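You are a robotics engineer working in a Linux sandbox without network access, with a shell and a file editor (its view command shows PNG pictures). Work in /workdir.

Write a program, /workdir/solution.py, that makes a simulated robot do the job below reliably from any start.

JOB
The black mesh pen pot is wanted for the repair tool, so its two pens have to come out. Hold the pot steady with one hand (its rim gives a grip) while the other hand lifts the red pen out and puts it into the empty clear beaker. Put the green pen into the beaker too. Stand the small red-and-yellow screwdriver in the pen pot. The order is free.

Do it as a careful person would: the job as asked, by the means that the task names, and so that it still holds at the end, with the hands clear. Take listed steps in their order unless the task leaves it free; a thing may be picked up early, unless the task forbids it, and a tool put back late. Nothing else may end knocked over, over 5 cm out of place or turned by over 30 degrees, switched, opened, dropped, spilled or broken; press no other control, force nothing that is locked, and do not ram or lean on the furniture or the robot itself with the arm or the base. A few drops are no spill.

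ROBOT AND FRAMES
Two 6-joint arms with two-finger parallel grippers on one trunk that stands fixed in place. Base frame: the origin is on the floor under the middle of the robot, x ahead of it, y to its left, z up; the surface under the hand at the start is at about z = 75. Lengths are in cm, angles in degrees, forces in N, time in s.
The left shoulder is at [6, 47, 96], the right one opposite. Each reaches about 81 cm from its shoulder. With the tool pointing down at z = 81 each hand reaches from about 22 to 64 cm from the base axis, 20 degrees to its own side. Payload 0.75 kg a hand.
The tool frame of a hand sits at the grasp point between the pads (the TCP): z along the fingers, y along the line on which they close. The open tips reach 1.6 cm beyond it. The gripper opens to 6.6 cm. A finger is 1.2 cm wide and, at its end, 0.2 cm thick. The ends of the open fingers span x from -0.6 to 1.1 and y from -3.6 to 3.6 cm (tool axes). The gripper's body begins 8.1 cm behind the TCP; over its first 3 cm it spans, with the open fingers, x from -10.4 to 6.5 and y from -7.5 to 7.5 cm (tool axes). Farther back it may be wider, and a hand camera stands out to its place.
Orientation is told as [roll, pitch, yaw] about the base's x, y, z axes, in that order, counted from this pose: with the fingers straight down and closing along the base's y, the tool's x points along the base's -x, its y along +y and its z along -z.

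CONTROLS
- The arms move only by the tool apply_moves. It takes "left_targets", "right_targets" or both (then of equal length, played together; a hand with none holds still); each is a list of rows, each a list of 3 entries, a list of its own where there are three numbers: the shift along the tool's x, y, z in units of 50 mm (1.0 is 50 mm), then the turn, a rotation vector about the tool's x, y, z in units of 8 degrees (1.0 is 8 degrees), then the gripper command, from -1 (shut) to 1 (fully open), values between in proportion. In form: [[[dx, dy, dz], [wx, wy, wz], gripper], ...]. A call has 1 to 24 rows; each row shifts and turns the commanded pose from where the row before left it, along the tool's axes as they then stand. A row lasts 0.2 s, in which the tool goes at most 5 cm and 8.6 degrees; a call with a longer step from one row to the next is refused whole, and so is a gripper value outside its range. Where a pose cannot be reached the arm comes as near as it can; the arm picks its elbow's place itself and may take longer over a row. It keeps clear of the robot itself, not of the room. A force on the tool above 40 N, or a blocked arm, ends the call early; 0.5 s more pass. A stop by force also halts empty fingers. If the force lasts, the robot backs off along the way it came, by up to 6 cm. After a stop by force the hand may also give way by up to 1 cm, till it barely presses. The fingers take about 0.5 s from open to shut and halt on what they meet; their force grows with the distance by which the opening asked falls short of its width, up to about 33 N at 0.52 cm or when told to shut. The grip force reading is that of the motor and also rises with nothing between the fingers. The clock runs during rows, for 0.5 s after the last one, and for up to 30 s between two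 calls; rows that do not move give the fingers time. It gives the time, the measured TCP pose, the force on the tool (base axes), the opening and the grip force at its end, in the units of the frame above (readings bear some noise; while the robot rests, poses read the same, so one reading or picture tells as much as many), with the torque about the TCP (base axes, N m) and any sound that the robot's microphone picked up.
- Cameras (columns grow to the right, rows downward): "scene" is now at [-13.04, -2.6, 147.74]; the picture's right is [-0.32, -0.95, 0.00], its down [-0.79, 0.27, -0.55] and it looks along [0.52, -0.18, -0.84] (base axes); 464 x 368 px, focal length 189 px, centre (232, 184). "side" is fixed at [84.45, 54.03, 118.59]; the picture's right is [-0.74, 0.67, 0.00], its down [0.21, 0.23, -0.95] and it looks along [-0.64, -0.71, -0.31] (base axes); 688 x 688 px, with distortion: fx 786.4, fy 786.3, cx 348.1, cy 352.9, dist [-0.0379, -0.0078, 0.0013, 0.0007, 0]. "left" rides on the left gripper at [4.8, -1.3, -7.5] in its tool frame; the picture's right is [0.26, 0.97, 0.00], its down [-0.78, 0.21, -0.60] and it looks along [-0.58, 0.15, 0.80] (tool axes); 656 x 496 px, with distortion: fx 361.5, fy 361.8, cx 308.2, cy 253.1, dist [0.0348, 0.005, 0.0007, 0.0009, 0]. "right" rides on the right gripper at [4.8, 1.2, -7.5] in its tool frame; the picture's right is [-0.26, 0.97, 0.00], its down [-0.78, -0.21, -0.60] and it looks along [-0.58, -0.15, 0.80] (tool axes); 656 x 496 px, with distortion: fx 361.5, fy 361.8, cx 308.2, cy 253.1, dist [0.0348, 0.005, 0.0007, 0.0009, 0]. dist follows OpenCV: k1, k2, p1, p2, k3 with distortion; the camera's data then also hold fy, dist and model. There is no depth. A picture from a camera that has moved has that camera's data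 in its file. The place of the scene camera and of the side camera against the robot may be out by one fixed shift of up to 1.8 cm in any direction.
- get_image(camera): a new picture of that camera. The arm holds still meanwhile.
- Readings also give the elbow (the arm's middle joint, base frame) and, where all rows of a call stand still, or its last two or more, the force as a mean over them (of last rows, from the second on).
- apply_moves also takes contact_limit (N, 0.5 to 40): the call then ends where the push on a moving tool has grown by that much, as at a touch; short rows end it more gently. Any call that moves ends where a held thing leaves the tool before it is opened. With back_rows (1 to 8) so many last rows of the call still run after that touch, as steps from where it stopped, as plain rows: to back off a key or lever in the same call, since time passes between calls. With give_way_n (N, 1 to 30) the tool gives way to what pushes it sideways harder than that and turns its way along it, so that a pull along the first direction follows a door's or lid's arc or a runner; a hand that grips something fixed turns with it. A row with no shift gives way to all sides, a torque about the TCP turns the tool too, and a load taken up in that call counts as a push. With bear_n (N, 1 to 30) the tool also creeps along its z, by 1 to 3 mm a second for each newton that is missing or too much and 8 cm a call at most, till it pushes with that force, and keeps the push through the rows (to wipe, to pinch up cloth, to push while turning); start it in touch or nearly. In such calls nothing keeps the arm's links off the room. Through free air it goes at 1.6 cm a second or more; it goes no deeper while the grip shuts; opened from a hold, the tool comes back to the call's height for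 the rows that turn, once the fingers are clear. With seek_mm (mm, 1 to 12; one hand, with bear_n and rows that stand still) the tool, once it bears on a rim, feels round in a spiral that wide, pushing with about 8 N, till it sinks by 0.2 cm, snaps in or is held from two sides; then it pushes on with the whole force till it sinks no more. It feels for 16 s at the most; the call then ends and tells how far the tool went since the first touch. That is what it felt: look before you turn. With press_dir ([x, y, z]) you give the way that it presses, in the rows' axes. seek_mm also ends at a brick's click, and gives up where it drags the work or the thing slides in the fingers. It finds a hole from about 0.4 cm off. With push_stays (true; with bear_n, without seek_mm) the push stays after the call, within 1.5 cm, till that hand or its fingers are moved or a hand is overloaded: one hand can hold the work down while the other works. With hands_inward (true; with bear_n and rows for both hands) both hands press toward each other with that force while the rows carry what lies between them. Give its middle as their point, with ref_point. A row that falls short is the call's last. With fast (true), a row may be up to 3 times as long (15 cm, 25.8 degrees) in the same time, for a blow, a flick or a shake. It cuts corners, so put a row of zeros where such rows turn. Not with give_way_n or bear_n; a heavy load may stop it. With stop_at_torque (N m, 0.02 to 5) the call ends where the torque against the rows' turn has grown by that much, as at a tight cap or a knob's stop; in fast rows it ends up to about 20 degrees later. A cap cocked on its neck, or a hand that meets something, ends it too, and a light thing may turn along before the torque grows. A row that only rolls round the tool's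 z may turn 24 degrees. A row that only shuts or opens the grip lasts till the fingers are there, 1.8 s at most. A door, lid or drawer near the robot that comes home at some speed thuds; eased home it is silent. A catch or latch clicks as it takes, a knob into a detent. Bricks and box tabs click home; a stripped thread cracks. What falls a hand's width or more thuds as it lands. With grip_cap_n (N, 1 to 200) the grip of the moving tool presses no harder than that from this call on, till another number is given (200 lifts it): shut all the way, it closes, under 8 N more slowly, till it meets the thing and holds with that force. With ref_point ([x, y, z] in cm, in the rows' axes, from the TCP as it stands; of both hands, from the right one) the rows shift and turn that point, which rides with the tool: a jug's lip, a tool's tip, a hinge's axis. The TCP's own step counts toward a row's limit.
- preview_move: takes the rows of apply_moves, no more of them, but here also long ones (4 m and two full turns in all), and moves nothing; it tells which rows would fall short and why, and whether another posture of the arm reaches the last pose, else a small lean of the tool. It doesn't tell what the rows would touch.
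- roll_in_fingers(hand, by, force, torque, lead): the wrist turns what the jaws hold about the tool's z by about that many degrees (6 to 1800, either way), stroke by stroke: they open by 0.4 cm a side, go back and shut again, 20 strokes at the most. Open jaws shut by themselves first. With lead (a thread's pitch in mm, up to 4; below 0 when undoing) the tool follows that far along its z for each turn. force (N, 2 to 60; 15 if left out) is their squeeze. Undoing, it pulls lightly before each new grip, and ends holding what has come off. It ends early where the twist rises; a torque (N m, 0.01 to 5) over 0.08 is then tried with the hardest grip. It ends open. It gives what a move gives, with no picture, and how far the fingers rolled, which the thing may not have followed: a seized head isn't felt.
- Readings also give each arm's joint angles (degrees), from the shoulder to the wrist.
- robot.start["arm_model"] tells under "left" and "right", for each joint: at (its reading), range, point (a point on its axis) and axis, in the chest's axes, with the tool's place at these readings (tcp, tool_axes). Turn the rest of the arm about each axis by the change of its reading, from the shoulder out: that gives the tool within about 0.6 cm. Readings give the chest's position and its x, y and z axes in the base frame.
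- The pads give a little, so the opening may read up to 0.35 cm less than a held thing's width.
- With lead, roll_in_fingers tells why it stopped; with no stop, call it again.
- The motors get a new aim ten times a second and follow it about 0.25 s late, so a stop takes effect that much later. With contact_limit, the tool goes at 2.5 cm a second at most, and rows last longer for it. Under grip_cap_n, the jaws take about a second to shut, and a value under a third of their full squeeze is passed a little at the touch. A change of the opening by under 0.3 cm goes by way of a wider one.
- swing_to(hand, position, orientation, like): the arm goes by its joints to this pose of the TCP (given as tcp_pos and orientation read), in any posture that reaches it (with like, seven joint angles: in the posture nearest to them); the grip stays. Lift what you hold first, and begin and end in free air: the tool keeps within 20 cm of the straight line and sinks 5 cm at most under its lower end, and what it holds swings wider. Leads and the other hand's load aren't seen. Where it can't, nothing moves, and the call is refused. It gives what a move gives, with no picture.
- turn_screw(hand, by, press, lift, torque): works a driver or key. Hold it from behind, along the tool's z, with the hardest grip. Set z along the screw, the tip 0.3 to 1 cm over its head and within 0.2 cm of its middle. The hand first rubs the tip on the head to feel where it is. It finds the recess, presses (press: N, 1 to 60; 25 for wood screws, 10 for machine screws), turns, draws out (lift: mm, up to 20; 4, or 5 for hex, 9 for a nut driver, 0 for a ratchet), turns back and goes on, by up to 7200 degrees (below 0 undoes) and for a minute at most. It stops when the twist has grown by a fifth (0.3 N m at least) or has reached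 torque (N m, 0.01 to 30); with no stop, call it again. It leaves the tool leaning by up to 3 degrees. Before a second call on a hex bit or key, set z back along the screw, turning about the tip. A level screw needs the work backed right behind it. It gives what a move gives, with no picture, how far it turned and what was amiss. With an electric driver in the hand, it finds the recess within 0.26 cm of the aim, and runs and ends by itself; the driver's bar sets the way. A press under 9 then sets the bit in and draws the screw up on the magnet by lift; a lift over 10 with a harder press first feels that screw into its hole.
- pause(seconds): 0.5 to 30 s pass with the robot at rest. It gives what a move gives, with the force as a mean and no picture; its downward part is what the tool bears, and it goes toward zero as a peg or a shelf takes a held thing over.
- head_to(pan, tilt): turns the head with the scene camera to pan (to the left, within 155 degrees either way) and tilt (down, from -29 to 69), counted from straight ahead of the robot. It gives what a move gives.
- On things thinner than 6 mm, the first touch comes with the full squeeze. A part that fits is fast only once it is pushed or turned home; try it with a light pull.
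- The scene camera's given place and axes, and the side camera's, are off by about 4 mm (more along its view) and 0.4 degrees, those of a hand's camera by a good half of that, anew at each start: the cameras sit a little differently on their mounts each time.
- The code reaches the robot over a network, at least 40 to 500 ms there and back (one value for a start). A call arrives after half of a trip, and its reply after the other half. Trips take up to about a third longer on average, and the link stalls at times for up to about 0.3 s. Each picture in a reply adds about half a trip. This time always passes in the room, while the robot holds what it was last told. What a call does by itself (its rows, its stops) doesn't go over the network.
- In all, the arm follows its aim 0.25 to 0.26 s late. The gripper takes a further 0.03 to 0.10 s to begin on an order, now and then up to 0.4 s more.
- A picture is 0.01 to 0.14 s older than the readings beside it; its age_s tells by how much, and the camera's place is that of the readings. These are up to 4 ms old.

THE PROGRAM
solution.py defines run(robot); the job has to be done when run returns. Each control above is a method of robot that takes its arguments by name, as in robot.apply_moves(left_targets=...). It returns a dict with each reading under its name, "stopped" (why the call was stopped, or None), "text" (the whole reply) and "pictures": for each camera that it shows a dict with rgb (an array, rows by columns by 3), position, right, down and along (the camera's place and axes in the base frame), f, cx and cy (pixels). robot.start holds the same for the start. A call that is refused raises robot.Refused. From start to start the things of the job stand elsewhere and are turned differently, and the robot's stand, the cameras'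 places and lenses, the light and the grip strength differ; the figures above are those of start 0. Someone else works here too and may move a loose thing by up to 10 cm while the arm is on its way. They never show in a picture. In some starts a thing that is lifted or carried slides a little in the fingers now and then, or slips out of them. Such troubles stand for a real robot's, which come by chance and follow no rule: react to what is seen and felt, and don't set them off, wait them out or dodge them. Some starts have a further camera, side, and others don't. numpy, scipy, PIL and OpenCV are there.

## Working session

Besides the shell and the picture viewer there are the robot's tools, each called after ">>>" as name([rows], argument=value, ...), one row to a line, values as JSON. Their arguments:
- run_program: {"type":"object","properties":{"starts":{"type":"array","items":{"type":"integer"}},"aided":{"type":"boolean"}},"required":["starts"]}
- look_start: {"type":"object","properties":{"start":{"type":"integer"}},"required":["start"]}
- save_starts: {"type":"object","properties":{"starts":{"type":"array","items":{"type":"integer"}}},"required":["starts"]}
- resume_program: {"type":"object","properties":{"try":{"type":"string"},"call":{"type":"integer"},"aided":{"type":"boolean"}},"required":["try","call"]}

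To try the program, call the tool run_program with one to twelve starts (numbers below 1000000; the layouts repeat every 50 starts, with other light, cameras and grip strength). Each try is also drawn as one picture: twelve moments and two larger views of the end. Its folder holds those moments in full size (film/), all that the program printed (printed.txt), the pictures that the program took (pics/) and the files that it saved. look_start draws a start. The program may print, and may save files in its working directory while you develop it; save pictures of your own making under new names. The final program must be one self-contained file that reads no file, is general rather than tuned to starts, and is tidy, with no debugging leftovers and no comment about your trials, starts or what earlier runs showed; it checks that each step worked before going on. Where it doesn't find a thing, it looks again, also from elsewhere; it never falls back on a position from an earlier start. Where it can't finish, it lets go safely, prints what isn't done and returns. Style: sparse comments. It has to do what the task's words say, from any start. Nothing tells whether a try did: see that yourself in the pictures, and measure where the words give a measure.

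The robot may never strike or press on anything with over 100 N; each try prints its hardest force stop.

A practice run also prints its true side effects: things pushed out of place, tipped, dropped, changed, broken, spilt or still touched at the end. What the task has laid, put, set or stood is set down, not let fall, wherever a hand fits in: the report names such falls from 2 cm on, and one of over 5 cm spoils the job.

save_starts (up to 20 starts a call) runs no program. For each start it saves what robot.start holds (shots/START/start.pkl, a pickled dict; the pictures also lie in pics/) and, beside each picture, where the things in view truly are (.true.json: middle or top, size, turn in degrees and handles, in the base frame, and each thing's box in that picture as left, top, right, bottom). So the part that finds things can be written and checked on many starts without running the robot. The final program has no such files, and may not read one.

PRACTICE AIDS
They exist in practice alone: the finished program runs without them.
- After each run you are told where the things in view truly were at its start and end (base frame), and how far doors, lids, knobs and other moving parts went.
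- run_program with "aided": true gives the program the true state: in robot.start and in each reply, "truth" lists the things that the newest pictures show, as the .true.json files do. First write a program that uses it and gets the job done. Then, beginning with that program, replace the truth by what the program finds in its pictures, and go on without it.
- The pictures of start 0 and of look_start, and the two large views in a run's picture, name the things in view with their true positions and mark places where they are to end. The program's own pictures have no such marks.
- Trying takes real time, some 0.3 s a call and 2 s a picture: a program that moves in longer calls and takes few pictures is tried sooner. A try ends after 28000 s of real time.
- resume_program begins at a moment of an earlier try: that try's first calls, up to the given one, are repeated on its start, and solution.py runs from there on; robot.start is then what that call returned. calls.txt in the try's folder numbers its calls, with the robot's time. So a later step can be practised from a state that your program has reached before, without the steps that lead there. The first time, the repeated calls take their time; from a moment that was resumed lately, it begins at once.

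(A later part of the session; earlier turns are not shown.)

>>> run_program(starts=[436,437,438,439,440,441,442,443,444,445,446,447])

```text
start 436: the program ran to its end; ended at 413 s after 189 calls; force stops 0; side effects: none; picture: runs/072_start436/film.png
truly, at the start (base frame, cm): pen pot middle [24.2, -16.3, 79.9], turned -163.0 degrees; pen middle [23.2, -15.7, 81.4], turned -163.0 degrees; beaker top [23.4, 8.6, 75.4], turned -2.0 degrees; pen middle [23.8, -17.5, 81.4], turned -166.0 degrees; red screwdriver middle [53.1, -12.2, 75.7], turned -151.0 degrees; pen pot top [24.2, -16.3, 75.4], turned -163.0 degrees; iron's power key middle [42.8, 41.6, 77.2], slid to -0.0 (shut 0.0, open 0.2); cordless soldering iron middle [42.8, 41.7, 76.2], turned -90.0 degrees; soldering tray middle [46.5, 41.0, 75.7], turned -90.0 degrees; kitchen scale tare button middle [42.4, 61.5, 76.9], slid to -0.0 (shut 0.0, open 0.2); green circuit board middle [49.2, 36.0, 75.6], turned -90.0 degrees; solder reel middle [57.9, 47.2, 76.2], turned -130.0 degrees; blue circuit board middle [58.5, 39.0, 75.3], turned -90.0 degrees; cure key middle [67.0, 47.8, 81.6], slid to -0.0 (shut 0.0, open 0.2); kitchen scale middle [51.0, 67.0, 75.9], turned -90.0 degrees; curing drawer middle [67.2, 51.0, 76.6], slid to 0.0 (shut 0.0, open 9.2)
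truly, at the end (base frame, cm): pen pot middle [24.2, -16.5, 79.9], turned -162.0 degrees; pen middle [22.8, 7.7, 81.5], turned -154.0 degrees; beaker top [23.4, 8.6, 75.4], turned -2.0 degrees; pen middle [21.6, 9.0, 82.0], turned -159.0 degrees; red screwdriver middle [24.2, -16.5, 80.1], turned -169.0 degrees; pen pot top [24.2, -16.5, 75.4], turned -162.0 degrees; swivel cap middle [21.3, -17.1, 85.2], turned to 0.6 degrees (shut 0.0, open 360.0); iron's power key middle [42.8, 41.6, 77.2], slid to -0.0 (shut 0.0, open 0.2); cordless soldering iron middle [42.8, 41.7, 76.2], turned -90.0 degrees; soldering tray middle [46.5, 41.0, 75.7], turned -90.0 degrees; green circuit board middle [49.2, 36.0, 75.6], turned -90.0 degrees; tweezer leg middle [42.8, -21.1, 75.5], turned to -0.0 degrees (shut 0.0, open 4.0); pair of tweezers middle [43.2, -19.9, 75.5], turned -134.0 degrees; inner frame middle [49.3, -19.3, 75.7], turned -123.0 degrees; test key middle [58.7, -47.4, 76.8], slid to -0.0 (shut 0.0, open 0.2); red circuit board middle [41.5, -57.0, 75.3], turned -90.0 degrees
truly, parts that move: iron's power key slides from 0 (shut) to 2 (open) mm: -0 at the start, -0 to -0 on the way, -0 at the end; kitchen scale tare button slides from 0 (shut) to 2 (open) mm: -0 at the start, -0 to -0 on the way, -0 at the end; cure key slides from 0 (shut) to 2 (open) mm: -0 at the start, -0 to -0 on the way, -0 at the end; curing drawer slides from 0 (shut) to 92 (open) mm: 0 at the start, 0 to 0 on the way, 0 at the end; test key slides from 0 (shut) to 2 (open) mm: -0 at the start, -0 to -0 on the way, -0 at the end; tweezer leg turns from 0 (shut) to 4 (open) degrees: -0 at the start, -0 to -0 on the way, -0 at the end; thumb stick turns from 0 (shut) to 20 (open) degrees: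 -0 at the start, -0 to -0 on the way, -0 at the end; thumb stick turns from 0 (shut) to 20 (open) degrees: -0 at the start, -0 to -0 on the way, -0 at the end
27 Setback: something is in the way of the left hand.
65 near g lifted 9
168 Setback: the pen pot is not under the hand.
189 Done: both pens are in the beaker and the screwdriver stands in the pen pot.

start 437: the program ran to its end; ended at 363 s after 177 calls; force stops 0; side effects: none; picture: runs/072_start437/film.png
truly, at the start (base frame, cm): pen pot middle [28.8, -2.8, 79.9], turned -102.0 degrees; pen middle [27.8, -3.4, 81.4], turned -101.0 degrees; beaker top [30.2, 12.6, 75.4], turned 176.0 degrees; pen middle [29.6, -3.7, 81.4], turned -105.0 degrees; red screwdriver middle [53.1, -12.2, 75.7], turned -151.0 degrees; pen pot top [28.8, -2.8, 75.4], turned -102.0 degrees; lab beaker middle [30.4, 12.6, 79.7], turned 176.0 degrees; thumb stick middle [42.6, -2.0, 78.2], turned to -0.0 degrees (shut 0.0, open 20.0); thumb stick middle [48.7, 1.1, 78.3], turned to -0.0 degrees (shut 0.0, open 20.0); ribbon cable middle [45.4, -4.3, 77.7], turned to 0.1 degrees (shut 0.0, open 50.0); opened gamepad middle [46.6, -1.6, 76.6], turned -90.0 degrees; ribbon loop middle [47.1, -5.3, 78.1], turned to -0.0 degrees (shut 0.0, open 50.0); worn battery pack middle [41.8, -4.4, 75.3], turned -34.0 degrees; flex tail middle [52.3, -2.4, 78.4], turned to -0.0 degrees (shut 0.0, open 50.0); key board middle [50.6, -4.1, 77.2], turned -90.0 degrees; flex contact pad middle [49.6, -7.6, 78.3], turned to 1.5 degrees (shut 0.0, open 50.0)
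truly, at the end (base frame, cm): pen pot middle [28.7, -2.9, 79.9], turned -100.0 degrees; pen middle [29.5, 11.8, 81.5], turned -174.0 degrees; beaker top [30.2, 12.6, 75.4], turned 176.0 degrees; pen middle [31.5, 11.9, 81.6], turned -85.0 degrees; red screwdriver middle [28.5, -2.6, 80.2], turned 136.0 degrees; pen pot top [28.7, -2.9, 75.4], turned -100.0 degrees; cordless soldering iron middle [42.8, 41.7, 76.2], turned -90.0 degrees; soldering tray middle [46.5, 41.0, 75.7], turned -90.0 degrees; green circuit board middle [49.2, 36.0, 75.6], turned -90.0 degrees; tweezer leg middle [42.8, -21.1, 75.5], turned to -0.0 degrees (shut 0.0, open 4.0); pair of tweezers middle [43.2, -19.9, 75.5], turned -134.0 degrees; inner frame middle [49.3, -19.3, 75.7], turned -123.0 degrees; lab beaker middle [30.4, 12.6, 79.7], turned 176.0 degrees; test key middle [58.7, -47.4, 76.8], slid to -0.0 (shut 0.0, open 0.2); red circuit board middle [41.5, -57.0, 75.3], turned -90.0 degrees; blue circuit board middle [58.5, 39.0, 75.3], turned -90.0 degrees
truly, parts that move: thumb stick turns from 0 (shut) to 20 (open) degrees: -0 at the start, -0 to -0 on the way, -0 at the end; thumb stick turns from 0 (shut) to 20 (open) degrees: -0 at the start, -0 to -0 on the way, -0 at the end; ribbon cable turns from 0 (shut) to 50 (open) degrees: 0.1 at the start, 0.1 to 0.1 on the way, 0.1 at the end; ribbon loop turns from 0 (shut) to 50 (open) degrees: -0 at the start, -0 to -0 on the way, -0 at the end; flex tail turns from 0 (shut) to 50 (open) degrees: -0 at the start, -0 to -0 on the way, -0 at the end; flex contact pad turns from 0 (shut) to 50 (open) degrees: 1.5 at the start, 1.5 to 1.5 on the way, 1.5 at the end; tweezer leg turns from 0 (shut) to 4 (open) degrees: -0 at the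 start, -0 to -0 on the way, -0 at the end; test key slides from 0 (shut) to 2 (open) mm: -0 at the start, -0 to -0 on the way, -0 at the end
52 near g lifted 23
177 Done: both pens are in the beaker and the screwdriver stands in the pen pot.

start 438: the program ran to its end; ended at 404 s after 183 calls; force stops 0; side effects: none; picture: runs/072_start438/film.png
truly, at the start (base frame, cm): pen pot middle [25.1, 5.9, 79.9], turned -92.0 degrees; pen middle [24.2, 5.2, 81.4], turned -91.0 degrees; beaker top [31.0, 29.7, 75.4], turned 17.0 degrees; pen middle [26.1, 5.2, 81.4], turned -95.0 degrees; red screwdriver middle [58.1, -7.2, 75.7], turned -151.0 degrees; pen pot top [25.1, 5.9, 75.4], turned -92.0 degrees; thumb stick middle [47.6, 3.0, 78.2], turned to -0.0 degrees (shut 0.0, open 20.0); ribbon cable middle [50.4, 0.7, 77.7], turned to 0.1 degrees (shut 0.0, open 50.0); ribbon loop middle [52.1, -0.3, 78.1], turned to -0.0 degrees (shut 0.0, open 50.0); worn battery pack middle [46.8, 0.6, 75.3], turned -34.0 degrees; lab beaker middle [30.8, 29.6, 79.7], turned 17.0 degrees; flex contact pad middle [54.6, -2.6, 78.3], turned to 1.5 degrees (shut 0.0, open 50.0); pair of tweezers middle [48.2, -14.9, 75.5], turned -134.0 degrees; tweezer leg middle [47.8, -16.1, 75.5], turned to -0.0 degrees (shut 0.0, open 4.0); swivel cap middle [52.9, -10.1, 75.8], turned to -0.0 degrees (shut 0.0, open 360.0); opened gamepad middle [51.6, 3.4, 76.6], turned -90.0 degrees
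truly, at the end (base frame, cm): pen pot middle [25.2, 6.6, 79.9], turned -94.0 degrees; pen middle [32.1, 29.3, 81.6], turned -61.0 degrees; beaker top [31.0, 29.7, 75.4], turned 17.0 degrees; pen middle [29.9, 28.9, 81.5], turned 175.0 degrees; red screwdriver middle [24.6, 7.3, 80.3], turned 110.0 degrees; pen pot top [25.2, 6.6, 75.4], turned -94.0 degrees; lab beaker middle [30.8, 29.6, 79.7], turned 17.0 degrees; swivel cap middle [23.7, 9.7, 85.6], turned to -0.0 degrees (shut 0.0, open 360.0); cordless soldering iron middle [47.8, 46.7, 76.2], turned -90.0 degrees; green circuit board middle [54.2, 41.0, 75.6], turned -90.0 degrees; soldering tray middle [51.5, 46.0, 75.7], turned -90.0 degrees; red circuit board middle [46.5, -52.0, 75.3], turned -90.0 degrees; tweezer leg middle [47.8, -16.1, 75.5], turned to -0.0 degrees (shut 0.0, open 4.0); pair of tweezers middle [48.2, -14.9, 75.5], turned -134.0 degrees; test key middle [63.7, -42.4, 76.8], slid to -0.0 (shut 0.0, open 0.2)
truly, parts that move: thumb stick turns from 0 (shut) to 20 (open) degrees: -0 at the start, -0 to -0 on the way, -0 at the end; ribbon cable turns from 0 (shut) to 50 (open) degrees: 0.1 at the start, 0.1 to 0.1 on the way, 0.1 at the end; ribbon loop turns from 0 (shut) to 50 (open) degrees: -0 at the start, -0 to -0 on the way, -0 at the end; flex contact pad turns from 0 (shut) to 50 (open) degrees: 1.5 at the start, 1.5 to 1.5 on the way, 1.5 at the end; tweezer leg turns from 0 (shut) to 4 (open) degrees: -0 at the start, -0 to -0 on the way, -0 at the end; swivel cap turns from 0 (shut) to 360 (open) degrees: -0 at the start, -1 to -0 on the way, -0 at the end; iron's power key slides from 0 (shut) to 2 (open) mm: -0 at the start, -0 to -0 on the way, -0 at the end; thumb stick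 turns from 0 (shut) to 20 (open) degrees: -0 at the start, -0 to -0 on the way, -0 at the end
44 near r lifted 8
75 Setback: the pot's rim is not in sight.
183 Done: both pens are in the beaker and the screwdriver stands in the pen pot.

start 439: the program ran to its end; ended at 389 s after 207 calls; force stops 0; side effects: none; picture: runs/072_start439/film.png
truly, at the start (base frame, cm): pen pot middle [31.0, -18.4, 79.9], turned -11.0 degrees; pen middle [31.6, -19.4, 81.4], turned -10.0 degrees; beaker top [26.2, 20.8, 75.4], turned -94.0 degrees; pen middle [31.9, -17.6, 81.4], turned -14.0 degrees; red screwdriver middle [53.1, -12.2, 75.7], turned -151.0 degrees; pen pot top [31.0, -18.4, 75.4], turned -11.0 degrees; thumb stick middle [42.6, -2.0, 78.2], turned to -0.0 degrees (shut 0.0, open 20.0); ribbon cable middle [45.4, -4.3, 77.7], turned to 0.1 degrees (shut 0.0, open 50.0); thumb stick middle [48.7, 1.1, 78.3], turned to -0.0 degrees (shut 0.0, open 20.0); ribbon loop middle [47.1, -5.3, 78.1], turned to -0.0 degrees (shut 0.0, open 50.0); opened gamepad middle [46.6, -1.7, 76.6], turned -90.0 degrees; worn battery pack middle [41.8, -4.4, 75.3], turned -34.0 degrees; flex tail middle [52.3, -2.4, 78.4], turned to -0.0 degrees (shut 0.0, open 50.0); flex contact pad middle [49.6, -7.7, 78.3], turned to 1.5 degrees (shut 0.0, open 50.0); key board middle [50.6, -4.1, 77.2], turned -90.0 degrees; flex cable middle [52.7, -4.9, 78.1], turned to -0.0 degrees (shut 0.0, open 50.0)
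truly, at the end (base frame, cm): pen pot middle [30.9, -18.6, 79.9], turned -12.0 degrees; pen middle [26.0, 19.9, 81.5], turned -96.0 degrees; beaker top [26.2, 20.8, 75.4], turned -94.0 degrees; pen middle [27.1, 19.8, 81.6], turned -102.0 degrees; red screwdriver middle [30.5, -19.1, 79.8], turned 96.0 degrees; pen pot top [30.9, -18.6, 75.4], turned -12.0 degrees; swivel cap middle [30.2, -15.9, 84.8], turned to 1.3 degrees (shut 0.0, open 360.0); cordless soldering iron middle [42.8, 41.7, 76.2], turned -90.0 degrees; lab beaker middle [26.2, 21.0, 79.7], turned -94.0 degrees; soldering tray middle [46.5, 41.0, 75.7], turned -90.0 degrees; green circuit board middle [49.2, 36.0, 75.6], turned -90.0 degrees; tweezer leg middle [42.8, -21.1, 75.5], turned to -0.0 degrees (shut 0.0, open 4.0); pair of tweezers middle [43.2, -19.9, 75.5], turned -134.0 degrees; inner frame middle [49.3, -19.3, 75.7], turned -123.0 degrees; test key middle [58.7, -47.4, 76.8], slid to -0.0 (shut 0.0, open 0.2); red circuit board middle [41.5, -57.0, 75.3], turned -90.0 degrees
truly, parts that move: thumb stick turns from 0 (shut) to 20 (open) degrees: -0 at the start, -0 to -0 on the way, -0 at the end; ribbon cable turns from 0 (shut) to 50 (open) degrees: 0.1 at the start, 0.1 to 0.1 on the way, 0.1 at the end; thumb stick turns from 0 (shut) to 20 (open) degrees: -0 at the start, -0 to -0 on the way, -0 at the end; ribbon loop turns from 0 (shut) to 50 (open) degrees: -0 at the start, -0 to -0 on the way, -0 at the end; flex tail turns from 0 (shut) to 50 (open) degrees: -0 at the start, -0 to -0 on the way, -0 at the end; flex contact pad turns from 0 (shut) to 50 (open) degrees: 1.5 at the start, 1.5 to 1.5 on the way, 1.5 at the end; flex cable turns from 0 (shut) to 50 (open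) degrees: -0 at the start, -0 to -0 on the way, -0 at the end; tweezer leg turns from 0 (shut) to 4 (open) degrees: -0 at the start, -0 to -0 on the way, -0 at the end
50 near g lifted 80
146 Setback: the right arm stopped: stopped in row 9 (right hand): the held thing left the tool; the commanded pos
147 Setback: the screwdriver is not in the fingers.
207 Done: both pens are in the beaker and the screwdriver stands in the pen pot.

start 440: the program ran to its end; ended at 362 s after 178 calls; force stops 0; side effects: none; picture: runs/072_start440/film.png
truly, at the start (base frame, cm): pen pot middle [24.2, -3.1, 79.9], turned -145.0 degrees; pen middle [23.1, -2.8, 81.4], turned -144.0 degrees; beaker top [28.5, 13.2, 75.4], turned 27.0 degrees; pen middle [24.2, -4.3, 81.4], turned -148.0 degrees; red screwdriver middle [58.1, -7.2, 75.7], turned -151.0 degrees; pen pot top [24.2, -3.1, 75.4], turned -145.0 degrees; lab beaker middle [28.3, 13.1, 79.7], turned 27.0 degrees; pair of tweezers middle [48.2, -14.9, 75.5], turned -134.0 degrees; tweezer leg middle [47.8, -16.1, 75.5], turned to -0.0 degrees (shut 0.0, open 4.0); thumb stick middle [47.6, 3.0, 78.2], turned to -0.0 degrees (shut 0.0, open 20.0); swivel cap middle [52.9, -10.1, 75.8], turned to -0.0 degrees (shut 0.0, open 360.0); ribbon cable middle [50.4, 0.7, 77.7], turned to 0.1 degrees (shut 0.0, open 50.0); worn battery pack middle [46.8, 0.6, 75.3], turned -34.0 degrees; ribbon loop middle [52.1, -0.3, 78.1], turned to -0.0 degrees (shut 0.0, open 50.0); flex contact pad middle [54.6, -2.7, 78.3], turned to 1.5 degrees (shut 0.0, open 50.0); inner frame middle [54.3, -14.3, 75.7], turned -123.0 degrees
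truly, at the end (base frame, cm): pen pot middle [24.5, -2.9, 79.9], turned -137.0 degrees; pen middle [28.5, 12.4, 81.6], turned -72.0 degrees; beaker top [28.5, 13.2, 75.4], turned 27.0 degrees; pen middle [30.3, 14.8, 82.5], turned 43.0 degrees; red screwdriver middle [25.2, -3.2, 79.9], turned 125.0 degrees; cordless soldering iron middle [47.8, 46.7, 76.2], turned -90.0 degrees; green circuit board middle [54.2, 41.0, 75.6], turned -90.0 degrees; red circuit board middle [46.5, -52.0, 75.3], turned -90.0 degrees; lab beaker middle [28.3, 13.1, 79.7], turned 27.0 degrees; soldering tray middle [51.5, 46.0, 75.7], turned -90.0 degrees; tweezer leg middle [47.8, -16.1, 75.5], turned to -0.0 degrees (shut 0.0, open 4.0); pair of tweezers middle [48.2, -14.9, 75.5], turned -134.0 degrees; test key middle [63.7, -42.4, 76.8], slid to -0.0 (shut 0.0, open 0.2); inner frame middle [54.3, -14.3, 75.7], turned -123.0 degrees
truly, parts that move: tweezer leg turns from 0 (shut) to 4 (open) degrees: -0 at the start, -0 to -0 on the way, -0 at the end; thumb stick turns from 0 (shut) to 20 (open) degrees: -0 at the start, -0 to -0 on the way, -0 at the end; swivel cap turns from 0 (shut) to 360 (open) degrees: -0 at the start, -0 to 1.5 on the way, 1 at the end; ribbon cable turns from 0 (shut) to 50 (open) degrees: 0.1 at the start, 0.1 to 0.1 on the way, 0.1 at the end; ribbon loop turns from 0 (shut) to 50 (open) degrees: -0 at the start, -0 to -0 on the way, -0 at the end; flex contact pad turns from 0 (shut) to 50 (open) degrees: 1.5 at the start, 1.5 to 1.5 on the way, 1.5 at the end; thumb stick turns from 0 (shut) to 20 (open) degrees: -0 at the start, -0 to -0 on the way, -0 at the end; thumb stick turns from 0 (shut) to 20 (open) degrees: -0 at the start, -0 to -0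 on the way, -0 at the end
45 near g lifted 4
153 Setback: the pen pot is not under the hand.
178 Done: both pens are in the beaker and the screwdriver stands in the pen pot.

start 441: the program ran to its end; ended at 481 s after 206 calls; force stops 0; side effects: none; picture: runs/072_start441/film.png
truly, at the start (base frame, cm): pen pot middle [27.9, -8.0, 79.9], turned -31.0 degrees; pen middle [28.1, -9.1, 81.4], turned -31.0 degrees; beaker top [27.0, 10.3, 75.4], turned -13.0 degrees; pen middle [29.0, -7.5, 81.4], turned -34.0 degrees; red screwdriver middle [53.1, -17.2, 75.7], turned -151.0 degrees; pen pot top [27.9, -8.0, 75.4], turned -31.0 degrees; lab beaker middle [26.8, 10.3, 79.7], turned -13.0 degrees; pair of tweezers middle [43.2, -24.9, 75.5], turned -134.0 degrees; tweezer leg middle [42.8, -26.1, 75.5], turned to -0.0 degrees (shut 0.0, open 4.0); inner frame middle [49.3, -24.3, 75.7], turned -123.0 degrees; swivel cap middle [47.9, -20.1, 75.8], turned to -0.0 degrees (shut 0.0, open 360.0); thumb stick middle [42.6, -7.0, 78.2], turned to -0.0 degrees (shut 0.0, open 20.0); flex contact pad middle [49.6, -12.6, 78.3], turned to 1.5 degrees (shut 0.0, open 50.0); ribbon loop middle [47.1, -10.3, 78.1], turned to -0.0 degrees (shut 0.0, open 50.0); ribbon cable middle [45.4, -9.3, 77.7], turned to 0.1 degrees (shut 0.0, open 50.0); thumb stick middle [48.7, -3.9, 78.3], turned to -0.0 degrees (shut 0.0, open 20.0)
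truly, at the end (base frame, cm): pen pot middle [28.0, -7.8, 79.9], turned -32.0 degrees; pen middle [28.8, 9.9, 82.2], turned -19.0 degrees; pen middle [25.4, 9.1, 82.1], turned -103.0 degrees; red screwdriver middle [28.3, -8.3, 79.8], turned 119.0 degrees; pen pot top [28.0, -7.8, 75.4], turned -32.0 degrees; cordless soldering iron middle [42.8, 36.7, 76.2], turned -90.0 degrees; tweezer leg middle [42.8, -26.1, 75.5], turned to -0.0 degrees (shut 0.0, open 4.0); pair of tweezers middle [43.2, -24.9, 75.5], turned -134.0 degrees; soldering tray middle [46.5, 36.0, 75.7], turned -90.0 degrees; green circuit board middle [49.2, 31.0, 75.6], turned -90.0 degrees; inner frame middle [49.3, -24.3, 75.7], turned -123.0 degrees; kitchen scale tare button middle [42.4, 56.5, 76.9], slid to -0.0 (shut 0.0, open 0.2); solder reel middle [57.9, 42.2, 76.2], turned -130.0 degrees; swivel cap middle [26.7, -5.3, 84.7], turned to 1.3 degrees (shut 0.0, open 360.0); flex contact pad middle [49.6, -12.6, 78.3], turned to 1.5 degrees (shut 0.0, open 50.0); blue circuit board middle [58.5, 34.0, 75.3], turned -90.0 degrees
truly, parts that move: tweezer leg turns from 0 (shut) to 4 (open) degrees: -0 at the start, -0 to -0 on the way, -0 at the end; swivel cap turns from 0 (shut) to 360 (open) degrees: -0 at the start, -0 to 1.3 on the way, 1.3 at the end; thumb stick turns from 0 (shut) to 20 (open) degrees: -0 at the start, -0 to -0 on the way, -0 at the end; flex contact pad turns from 0 (shut) to 50 (open) degrees: 1.5 at the start, 1.5 to 1.5 on the way, 1.5 at the end; ribbon loop turns from 0 (shut) to 50 (open) degrees: -0 at the start, -0 to -0 on the way, -0 at the end; ribbon cable turns from 0 (shut) to 50 (open) degrees: 0.1 at the start, 0.1 to 0.1 on the way, 0.1 at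 the end; thumb stick turns from 0 (shut) to 20 (open) degrees: -0 at the start, -0 to -0 on the way, -0 at the end; iron's power key slides from 0 (shut) to 2 (open) mm: -0 at the start, -0 to -0 on the way, -0 at the end
46 near g lifted 0
85 Setback: the right arm stopped: stopped in row 13 (right hand): the held thing left the tool; the commanded po
86 Setback: the green pen is not in the fingers.
115 Setback: the green pen is not where it was.
206 Done: both pens are in the beaker and the screwdriver stands in the pen pot.

start 442: the program ran to its end; ended at 377 s after 204 calls; force stops 0; side effects: none; picture: runs/072_start442/film.png
truly, at the start (base frame, cm): pen pot middle [27.1, -4.9, 79.9], turned -164.0 degrees; pen middle [26.1, -4.3, 81.4], turned -163.0 degrees; beaker top [34.7, 19.2, 75.4], turned -25.0 degrees; pen middle [26.7, -6.0, 81.4], turned -167.0 degrees; red screwdriver middle [58.1, -17.2, 75.7], turned -151.0 degrees; pen pot top [27.1, -4.9, 75.4], turned -164.0 degrees; thumb stick middle [47.6, -7.0, 78.2], turned to -0.0 degrees (shut 0.0, open 20.0); lab beaker middle [34.5, 19.3, 79.7], turned -25.0 degrees; ribbon cable middle [50.4, -9.3, 77.7], turned to 0.1 degrees (shut 0.0, open 50.0); worn battery pack middle [46.8, -9.4, 75.3], turned -34.0 degrees; ribbon loop middle [52.1, -10.3, 78.1], turned to -0.0 degrees (shut 0.0, open 50.0); pair of tweezers middle [48.2, -24.9, 75.5], turned -134.0 degrees; tweezer leg middle [47.8, -26.1, 75.5], turned to -0.0 degrees (shut 0.0, open 4.0); flex contact pad middle [54.6, -12.6, 78.3], turned to 1.5 degrees (shut 0.0, open 50.0); opened gamepad middle [51.6, -6.6, 76.6], turned -90.0 degrees; swivel cap middle [52.9, -20.1, 75.8], turned to -0.0 degrees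 (shut 0.0, open 360.0)
truly, at the end (base frame, cm): pen pot middle [26.8, -5.0, 79.9], turned -162.0 degrees; pen middle [36.0, 19.6, 81.7], turned -38.0 degrees; beaker top [34.7, 19.2, 75.4], turned -25.0 degrees; pen middle [34.6, 18.2, 81.5], turned -122.0 degrees; red screwdriver middle [26.5, -5.4, 80.1], turned 141.0 degrees; pen pot top [26.8, -5.0, 75.4], turned -162.0 degrees; iron's power key middle [47.8, 36.6, 77.2], slid to -0.0 (shut 0.0, open 0.2); cordless soldering iron middle [47.8, 36.7, 76.2], turned -90.0 degrees; lab beaker middle [34.5, 19.3, 79.7], turned -25.0 degrees; pair of tweezers middle [48.2, -24.9, 75.5], turned -134.0 degrees; tweezer leg middle [47.8, -26.1, 75.5], turned to -0.0 degrees (shut 0.0, open 4.0); soldering tray middle [51.5, 36.0, 75.7], turned -90.0 degrees; green circuit board middle [54.2, 31.0, 75.6], turned -90.0 degrees; inner frame middle [54.3, -24.3, 75.7], turned -123.0 degrees; kitchen scale tare button middle [47.4, 56.5, 76.9], slid to -0.0 (shut 0.0, open 0.2); swivel cap middle [24.2, -3.7, 85.2], turned to -2.0 degrees (shut 0.0, open 360.0)
truly, parts that move: thumb stick turns from 0 (shut) to 20 (open) degrees: -0 at the start, -0 to -0 on the way, -0 at the end; ribbon cable turns from 0 (shut) to 50 (open) degrees: 0.1 at the start, 0.1 to 0.1 on the way, 0.1 at the end; ribbon loop turns from 0 (shut) to 50 (open) degrees: -0 at the start, -0 to -0 on the way, -0 at the end; tweezer leg turns from 0 (shut) to 4 (open) degrees: -0 at the start, -0 to -0 on the way, -0 at the end; flex contact pad turns from 0 (shut) to 50 (open) degrees: 1.5 at the start, 1.5 to 1.5 on the way, 1.5 at the end; swivel cap turns from 0 (shut) to 360 (open) degrees: -0 at the start, -2 to -0 on the way, -2 at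 the end; thumb stick turns from 0 (shut) to 20 (open) degrees: -0 at the start, -0 to -0 on the way, -0 at the end; thumb stick turns from 0 (shut) to 20 (open) degrees: -0 at the start, -0 to -0 on the way, -0 at the end
50 near g lifted 144
60 Setback: the green pen came along.
74 Setback: something is in the way of the left hand.
92 near r lifted 0
204 Done: both pens are in the beaker and the screwdriver stands in the pen pot.

start 443: the program ran to its end; ended at 506 s after 240 calls; force stops 0; side effects: none; picture: runs/072_start443/film.png
truly, at the start (base frame, cm): pen pot middle [23.9, -9.8, 79.9], turned 146.0 degrees; pen middle [23.8, -8.7, 81.4], turned 147.0 degrees; beaker top [33.9, 19.5, 75.4], turned -7.0 degrees; pen middle [22.8, -10.2, 81.4], turned 143.0 degrees; red screwdriver middle [53.1, -12.2, 75.7], turned -151.0 degrees; pen pot top [23.9, -9.8, 75.4], turned 146.0 degrees; lab beaker middle [33.7, 19.5, 79.7], turned -7.0 degrees; thumb stick middle [42.6, -2.0, 78.2], turned to -0.0 degrees (shut 0.0, open 20.0); ribbon cable middle [45.4, -4.3, 77.7], turned to 0.1 degrees (shut 0.0, open 50.0); thumb stick middle [48.7, 1.1, 78.3], turned to -0.0 degrees (shut 0.0, open 20.0); worn battery pack middle [41.8, -4.4, 75.3], turned -34.0 degrees; ribbon loop middle [47.1, -5.3, 78.1], turned to -0.0 degrees (shut 0.0, open 50.0); opened gamepad middle [46.6, -1.7, 76.6], turned -90.0 degrees; flex contact pad middle [49.6, -7.7, 78.3], turned to 1.5 degrees (shut 0.0, open 50.0); flex tail middle [52.3, -2.4, 78.4], turned to -0.0 degrees (shut 0.0, open 50.0); key board middle [50.6, -4.1, 77.2], turned -90.0 degrees
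truly, at the end (base frame, cm): pen pot middle [23.6, -9.5, 79.9], turned 147.0 degrees; pen middle [33.2, 19.0, 81.6], turned -122.0 degrees; beaker top [33.9, 19.5, 75.4], turned -7.0 degrees; pen middle [34.1, 18.2, 81.7], turned -131.0 degrees; red screwdriver middle [22.8, -9.9, 80.2], turned -177.0 degrees; pen pot top [23.6, -9.5, 75.4], turned 147.0 degrees; cordless soldering iron middle [42.8, 41.7, 76.2], turned -90.0 degrees; lab beaker middle [33.7, 19.5, 79.7], turned -7.0 degrees; soldering tray middle [46.5, 41.0, 75.7], turned -90.0 degrees; green circuit board middle [49.2, 36.0, 75.6], turned -90.0 degrees; tweezer leg middle [42.8, -21.1, 75.5], turned to -0.0 degrees (shut 0.0, open 4.0); pair of tweezers middle [43.2, -19.9, 75.5], turned -134.0 degrees; swivel cap middle [20.3, -10.1, 85.6], turned to -0.5 degrees (shut 0.0, open 360.0); inner frame middle [49.3, -19.3, 75.7], turned -123.0 degrees; test key middle [58.7, -47.4, 76.8], slid to -0.0 (shut 0.0, open 0.2); red circuit board middle [41.5, -57.0, 75.3], turned -90.0 degrees
truly, parts that move: thumb stick turns from 0 (shut) to 20 (open) degrees: -0 at the start, -0 to -0 on the way, -0 at the end; ribbon cable turns from 0 (shut) to 50 (open) degrees: 0.1 at the start, 0.1 to 0.1 on the way, 0.1 at the end; thumb stick turns from 0 (shut) to 20 (open) degrees: -0 at the start, -0 to -0 on the way, -0 at the end; ribbon loop turns from 0 (shut) to 50 (open) degrees: -0 at the start, -0 to -0 on the way, -0 at the end; flex contact pad turns from 0 (shut) to 50 (open) degrees: 1.5 at the start, 1.5 to 1.5 on the way, 1.5 at the end; flex tail turns from 0 (shut) to 50 (open) degrees: -0 at the start, -0 to -0 on the way, -0 at the end; tweezer leg turns from 0 (shut) to 4 (open)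 degrees: -0 at the start, -0 to -0 on the way, -0 at the end; test key slides from 0 (shut) to 2 (open) mm: -0 at the start, -0 to -0 on the way, -0 at the end
49 Setback: the fingers missed the red pen.
66 near r lifted 0
80 Setback: the green pen hung by its point.
99 near g lifted 0
128 Setback: the green pen is not where it was.
219 Setback: the pen pot is not under the hand.
240 Done: both pens are in the beaker and the screwdriver stands in the pen pot.

start 444: the program ran to its end; ended at 398 s after 188 calls; force stops 0; side effects: none; picture: runs/072_start444/film.png
truly, at the start (base frame, cm): pen pot middle [25.1, -13.5, 79.9], turned -89.0 degrees; pen middle [24.3, -14.3, 81.4], turned -88.0 degrees; beaker top [30.6, 4.4, 75.4], turned 176.0 degrees; pen middle [26.1, -14.2, 81.4], turned -92.0 degrees; red screwdriver middle [53.1, -12.2, 75.7], turned -151.0 degrees; pen pot top [25.1, -13.5, 75.4], turned -89.0 degrees; lab beaker middle [30.8, 4.4, 79.7], turned 176.0 degrees; thumb stick middle [42.6, -2.0, 78.2], turned to -0.0 degrees (shut 0.0, open 20.0); ribbon cable middle [45.4, -4.3, 77.7], turned to 0.1 degrees (shut 0.0, open 50.0); worn battery pack middle [41.8, -4.4, 75.3], turned -34.0 degrees; ribbon loop middle [47.1, -5.3, 78.1], turned to -0.0 degrees (shut 0.0, open 50.0); thumb stick middle [48.7, 1.1, 78.3], turned to -0.0 degrees (shut 0.0, open 20.0); opened gamepad middle [46.6, -1.7, 76.6], turned -90.0 degrees; flex contact pad middle [49.6, -7.7, 78.3], turned to 1.5 degrees (shut 0.0, open 50.0); flex tail middle [52.3, -2.4, 78.4], turned to -0.0 degrees (shut 0.0, open 50.0); tweezer leg middle [42.8, -21.1, 75.5], turned to -0.0 degrees (shut 0.0, open 4.0)
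truly, at the end (base frame, cm): pen pot middle [25.5, -13.9, 79.9], turned -83.0 degrees; pen middle [31.5, 3.8, 81.6], turned -64.0 degrees; beaker top [30.6, 4.4, 75.4], turned 176.0 degrees; pen middle [31.3, 2.7, 82.2], turned -81.0 degrees; red screwdriver middle [25.8, -14.5, 79.9], turned 147.0 degrees; pen pot top [25.5, -13.9, 75.4], turned -83.0 degrees; iron's power key middle [42.8, 41.6, 77.2], slid to -0.0 (shut 0.0, open 0.2); cordless soldering iron middle [42.8, 41.7, 76.2], turned -90.0 degrees; swivel cap middle [23.0, -12.6, 84.8], turned to 0.4 degrees (shut 0.0, open 360.0); soldering tray middle [46.5, 41.0, 75.7], turned -90.0 degrees; green circuit board middle [49.2, 36.0, 75.6], turned -90.0 degrees; tweezer leg middle [42.8, -21.1, 75.5], turned to -0.0 degrees (shut 0.0, open 4.0); pair of tweezers middle [43.2, -19.9, 75.5], turned -134.0 degrees; inner frame middle [49.3, -19.3, 75.7], turned -123.0 degrees; test key middle [58.7, -47.4, 76.8], slid to -0.0 (shut 0.0, open 0.2); red circuit board middle [41.5, -57.0, 75.3], turned -90.0 degrees
truly, parts that move: thumb stick turns from 0 (shut) to 20 (open) degrees: -0 at the start, -0 to -0 on the way, -0 at the end; ribbon cable turns from 0 (shut) to 50 (open) degrees: 0.1 at the start, 0.1 to 0.1 on the way, 0.1 at the end; ribbon loop turns from 0 (shut) to 50 (open) degrees: -0 at the start, -0 to -0 on the way, -0 at the end; thumb stick turns from 0 (shut) to 20 (open) degrees: -0 at the start, -0 to -0 on the way, -0 at the end; flex contact pad turns from 0 (shut) to 50 (open) degrees: 1.5 at the start, 1.5 to 1.5 on the way, 1.5 at the end; flex tail turns from 0 (shut) to 50 (open) degrees: -0 at the start, -0 to -0 on the way, -0 at the end; tweezer leg turns from 0 (shut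) to 4 (open) degrees: -0 at the start, -0 to -0 on the way, -0 at the end; iron's power key slides from 0 (shut) to 2 (open) mm: -0 at the start, -0 to -0 on the way, -0 at the end
46 Setback: the fingers missed the red pen.
64 near r lifted 0
168 Setback: the pen pot is not under the hand.
188 Done: both pens are in the beaker and the screwdriver stands in the pen pot.

start 445: the program ran to its end; ended at 352 s after 181 calls; force stops 0; side effects: none; picture: runs/072_start445/film.png
truly, at the start (base frame, cm): pen pot middle [26.8, -4.1, 79.9], turned -10.0 degrees; pen middle [27.4, -5.1, 81.4], turned -10.0 degrees; beaker top [35.0, 6.9, 75.4], turned -175.0 degrees; pen middle [27.7, -3.3, 81.4], turned -14.0 degrees; red screwdriver middle [58.1, -17.2, 75.7], turned -151.0 degrees; pen pot top [26.8, -4.1, 75.4], turned -10.0 degrees; lab beaker middle [35.2, 6.9, 79.7], turned -175.0 degrees; thumb stick middle [47.6, -7.0, 78.2], turned to -0.0 degrees (shut 0.0, open 20.0); ribbon cable middle [50.4, -9.3, 77.7], turned to 0.1 degrees (shut 0.0, open 50.0); ribbon loop middle [52.1, -10.3, 78.1], turned to -0.0 degrees (shut 0.0, open 50.0); worn battery pack middle [46.8, -9.4, 75.3], turned -34.0 degrees; thumb stick middle [53.7, -3.9, 78.3], turned to -0.0 degrees (shut 0.0, open 20.0); pair of tweezers middle [48.2, -24.9, 75.5], turned -134.0 degrees; opened gamepad middle [51.6, -6.6, 76.6], turned -90.0 degrees; flex contact pad middle [54.6, -12.6, 78.3], turned to 1.5 degrees (shut 0.0, open 50.0); tweezer leg middle [47.8, -26.1, 75.5], turned to -0.0 degrees (shut 0.0, open 4.0)
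truly, at the end (base frame, cm): pen pot middle [27.0, -4.7, 79.9], turned -15.0 degrees; pen middle [34.8, 6.1, 81.6], turned -85.0 degrees; beaker top [35.0, 6.9, 75.4], turned -175.0 degrees; pen middle [36.2, 5.1, 82.3], turned -108.0 degrees; red screwdriver middle [27.4, -5.1, 79.8], turned 136.0 degrees; pen pot top [27.0, -4.7, 75.4], turned -15.0 degrees; cordless soldering iron middle [47.8, 36.7, 76.2], turned -90.0 degrees; pair of tweezers middle [48.2, -24.9, 75.5], turned -134.0 degrees; tweezer leg middle [47.8, -26.1, 75.5], turned to -0.0 degrees (shut 0.0, open 4.0); soldering tray middle [51.5, 36.0, 75.7], turned -90.0 degrees; green circuit board middle [54.2, 31.0, 75.6], turned -90.0 degrees; inner frame middle [54.3, -24.3, 75.7], turned -123.0 degrees; kitchen scale tare button middle [47.4, 56.5, 76.9], slid to -0.0 (shut 0.0, open 0.2); lab beaker middle [35.2, 6.9, 79.7], turned -175.0 degrees; flex contact pad middle [54.6, -12.6, 78.3], turned to 1.5 degrees (shut 0.0, open 50.0); swivel cap middle [25.0, -2.8, 84.7], turned to -1.8 degrees (shut 0.0, open 360.0)
truly, parts that move: thumb stick turns from 0 (shut) to 20 (open) degrees: -0 at the start, -0 to -0 on the way, -0 at the end; ribbon cable turns from 0 (shut) to 50 (open) degrees: 0.1 at the start, 0.1 to 0.1 on the way, 0.1 at the end; ribbon loop turns from 0 (shut) to 50 (open) degrees: -0 at the start, -0 to -0 on the way, -0 at the end; thumb stick turns from 0 (shut) to 20 (open) degrees: -0 at the start, -0 to -0 on the way, -0 at the end; flex contact pad turns from 0 (shut) to 50 (open) degrees: 1.5 at the start, 1.5 to 1.5 on the way, 1.5 at the end; tweezer leg turns from 0 (shut) to 4 (open) degrees: -0 at the start, -0 to -0 on the way, -0 at the end; swivel cap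 turns from 0 (shut) to 360 (open) degrees: -0 at the start, -1.8 to 0.1 on the way, -1.8 at the end; flex tail turns from 0 (shut) to 50 (open) degrees: -0 at the start, -0 to -0 on the way, -0 at the end
30 Setback: the red pen is not where it was.
45 Setback: something is in the way of the right hand.
60 Setback: something is in the way of the right hand.
80 near g lifted 37
181 Done: both pens are in the beaker and the screwdriver stands in the pen pot.

start 446: the program ran to its end; ended at 344 s after 151 calls; force stops 0; side effects: none; picture: runs/072_start446/film.png
truly, at the start (base frame, cm): pen pot middle [31.8, -5.5, 79.9], turned 159.0 degrees; pen middle [31.4, -4.4, 81.4], turned 159.0 degrees; beaker top [27.6, 24.2, 75.4], turned 133.0 degrees; pen middle [30.8, -6.2, 81.4], turned 156.0 degrees; red screwdriver middle [58.1, -7.2, 75.7], turned -151.0 degrees; pen pot top [31.8, -5.5, 75.4], turned 159.0 degrees; lab beaker middle [27.7, 24.1, 79.7], turned 133.0 degrees; thumb stick middle [47.6, 3.0, 78.2], turned to -0.0 degrees (shut 0.0, open 20.0); pair of tweezers middle [48.2, -14.9, 75.5], turned -134.0 degrees; tweezer leg middle [47.8, -16.1, 75.5], turned to -0.0 degrees (shut 0.0, open 4.0); ribbon cable middle [50.4, 0.7, 77.7], turned to 0.1 degrees (shut 0.0, open 50.0); thumb stick middle [53.7, 6.1, 78.3], turned to -0.0 degrees (shut 0.0, open 20.0); worn battery pack middle [46.8, 0.6, 75.3], turned -34.0 degrees; opened gamepad middle [51.6, 3.3, 76.6], turned -90.0 degrees; ribbon loop middle [52.1, -0.3, 78.1], turned to -0.0 degrees (shut 0.0, open 50.0); swivel cap middle [52.9, -10.1, 75.8], turned to -0.0 degrees (shut 0.0, open 360.0)
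truly, at the end (base frame, cm): pen pot middle [31.6, -5.2, 79.9], turned 156.0 degrees; pen middle [26.7, 24.4, 81.6], turned -150.0 degrees; beaker top [27.6, 24.2, 75.4], turned 133.0 degrees; pen middle [27.1, 23.3, 81.5], turned -156.0 degrees; red screwdriver middle [31.6, -5.2, 80.1], turned 121.0 degrees; pen pot top [31.6, -5.2, 75.4], turned 156.0 degrees; lab beaker middle [27.7, 24.1, 79.7], turned 133.0 degrees; iron's power key middle [47.8, 46.6, 77.2], slid to -0.0 (shut 0.0, open 0.2); cordless soldering iron middle [47.8, 46.7, 76.2], turned -90.0 degrees; green circuit board middle [54.2, 41.0, 75.6], turned -90.0 degrees; soldering tray middle [51.5, 46.0, 75.7], turned -90.0 degrees; red circuit board middle [46.5, -52.0, 75.3], turned -90.0 degrees; tweezer leg middle [47.8, -16.1, 75.5], turned to -0.0 degrees (shut 0.0, open 4.0); pair of tweezers middle [48.2, -14.9, 75.5], turned -134.0 degrees; swivel cap middle [30.1, -2.7, 85.2], turned to 2.0 degrees (shut 0.0, open 360.0); test key middle [63.7, -42.4, 76.8], slid to -0.0 (shut 0.0, open 0.2)
truly, parts that move: thumb stick turns from 0 (shut) to 20 (open) degrees: -0 at the start, -0 to -0 on the way, -0 at the end; tweezer leg turns from 0 (shut) to 4 (open) degrees: -0 at the start, -0 to -0 on the way, -0 at the end; ribbon cable turns from 0 (shut) to 50 (open) degrees: 0.1 at the start, 0.1 to 0.1 on the way, 0.1 at the end; thumb stick turns from 0 (shut) to 20 (open) degrees: -0 at the start, -0 to -0 on the way, -0 at the end; ribbon loop turns from 0 (shut) to 50 (open) degrees: -0 at the start, -0 to -0 on the way, -0 at the end; swivel cap turns from 0 (shut) to 360 (open) degrees: -0 at the start, -0 to 2 on the way, 2 at the end; flex tail turns from 0 (shut) to 50 (open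) degrees: -0 at the start, -0 to -0 on the way, -0 at the end; flex contact pad turns from 0 (shut) to 50 (open) degrees: 1.5 at the start, 1.5 to 1.5 on the way, 1.5 at the end
47 near g lifted 28
151 Done: both pens are in the beaker and the screwdriver stands in the pen pot.

start 447: the program ran to its end; ended at 333 s after 160 calls; force stops 0; side effects: none; picture: runs/072_start447/film.png
truly, at the start (base frame, cm): pen pot middle [29.9, -16.5, 79.9], turned 42.0 degrees; pen middle [31.0, -16.6, 81.4], turned 43.0 degrees; beaker top [33.0, 8.7, 75.4], turned 10.0 degrees; pen middle [29.7, -15.3, 81.4], turned 39.0 degrees; red screwdriver middle [53.1, -17.2, 75.7], turned -151.0 degrees; pen pot top [29.9, -16.5, 75.4], turned 42.0 degrees; lab beaker middle [32.8, 8.7, 79.7], turned 10.0 degrees; thumb stick middle [42.6, -7.0, 78.2], turned to -0.0 degrees (shut 0.0, open 20.0); ribbon cable middle [45.4, -9.3, 77.7], turned to 0.1 degrees (shut 0.0, open 50.0); thumb stick middle [48.7, -3.9, 78.3], turned to -0.0 degrees (shut 0.0, open 20.0); worn battery pack middle [41.8, -9.4, 75.3], turned -34.0 degrees; opened gamepad middle [46.6, -6.7, 76.6], turned -90.0 degrees; ribbon loop middle [47.1, -10.3, 78.1], turned to -0.0 degrees (shut 0.0, open 50.0); flex tail middle [52.3, -7.4, 78.4], turned to -0.0 degrees (shut 0.0, open 50.0); flex contact pad middle [49.6, -12.7, 78.3], turned to 1.5 degrees (shut 0.0, open 50.0); key board middle [50.6, -9.1, 77.2], turned -90.0 degrees
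truly, at the end (base frame, cm): pen pot middle [29.9, -16.8, 79.9], turned 40.0 degrees; pen middle [34.2, 9.4, 81.9], turned 45.0 degrees; beaker top [33.0, 8.7, 75.4], turned 10.0 degrees; pen middle [33.0, 7.7, 81.5], turned -63.0 degrees; red screwdriver middle [30.1, -17.6, 80.2], turned -72.0 degrees; pen pot top [29.9, -16.8, 75.4], turned 40.0 degrees; swivel cap middle [30.8, -20.1, 85.6], turned to 0.5 degrees (shut 0.0, open 360.0); cordless soldering iron middle [42.8, 36.7, 76.2], turned -90.0 degrees; soldering tray middle [46.5, 36.0, 75.7], turned -90.0 degrees; tweezer leg middle [42.8, -26.1, 75.5], turned to -0.0 degrees (shut 0.0, open 4.0); pair of tweezers middle [43.2, -24.9, 75.5], turned -134.0 degrees; green circuit board middle [49.2, 31.0, 75.6], turned -90.0 degrees; inner frame middle [49.3, -24.3, 75.7], turned -123.0 degrees; kitchen scale tare button middle [42.4, 56.5, 76.9], slid to -0.0 (shut 0.0, open 0.2); solder reel middle [57.9, 42.2, 76.2], turned -130.0 degrees; flex contact pad middle [49.6, -12.7, 78.3], turned to 1.5 degrees (shut 0.0, open 50.0)
truly, parts that move: thumb stick turns from 0 (shut) to 20 (open) degrees: -0 at the start, -0 to -0 on the way, -0 at the end; ribbon cable turns from 0 (shut) to 50 (open) degrees: 0.1 at the start, 0.1 to 0.1 on the way, 0.1 at the end; thumb stick turns from 0 (shut) to 20 (open) degrees: -0 at the start, -0 to -0 on the way, -0 at the end; ribbon loop turns from 0 (shut) to 50 (open) degrees: -0 at the start, -0 to -0 on the way, -0 at the end; flex tail turns from 0 (shut) to 50 (open) degrees: -0 at the start, -0 to -0 on the way, -0 at the end; flex contact pad turns from 0 (shut) to 50 (open) degrees: 1.5 at the start, 1.5 to 1.5 on the way, 1.5 at the end; tweezer leg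 turns from 0 (shut) to 4 (open) degrees: -0 at the start, -0 to -0 on the way, -0 at the end; swivel cap turns from 0 (shut) to 360 (open) degrees: -0 at the start, -0.7 to 0.5 on the way, 0.5 at the end
49 near g lifted 17
160 Done: both pens are in the beaker and the screwdriver stands in the pen pot.
```

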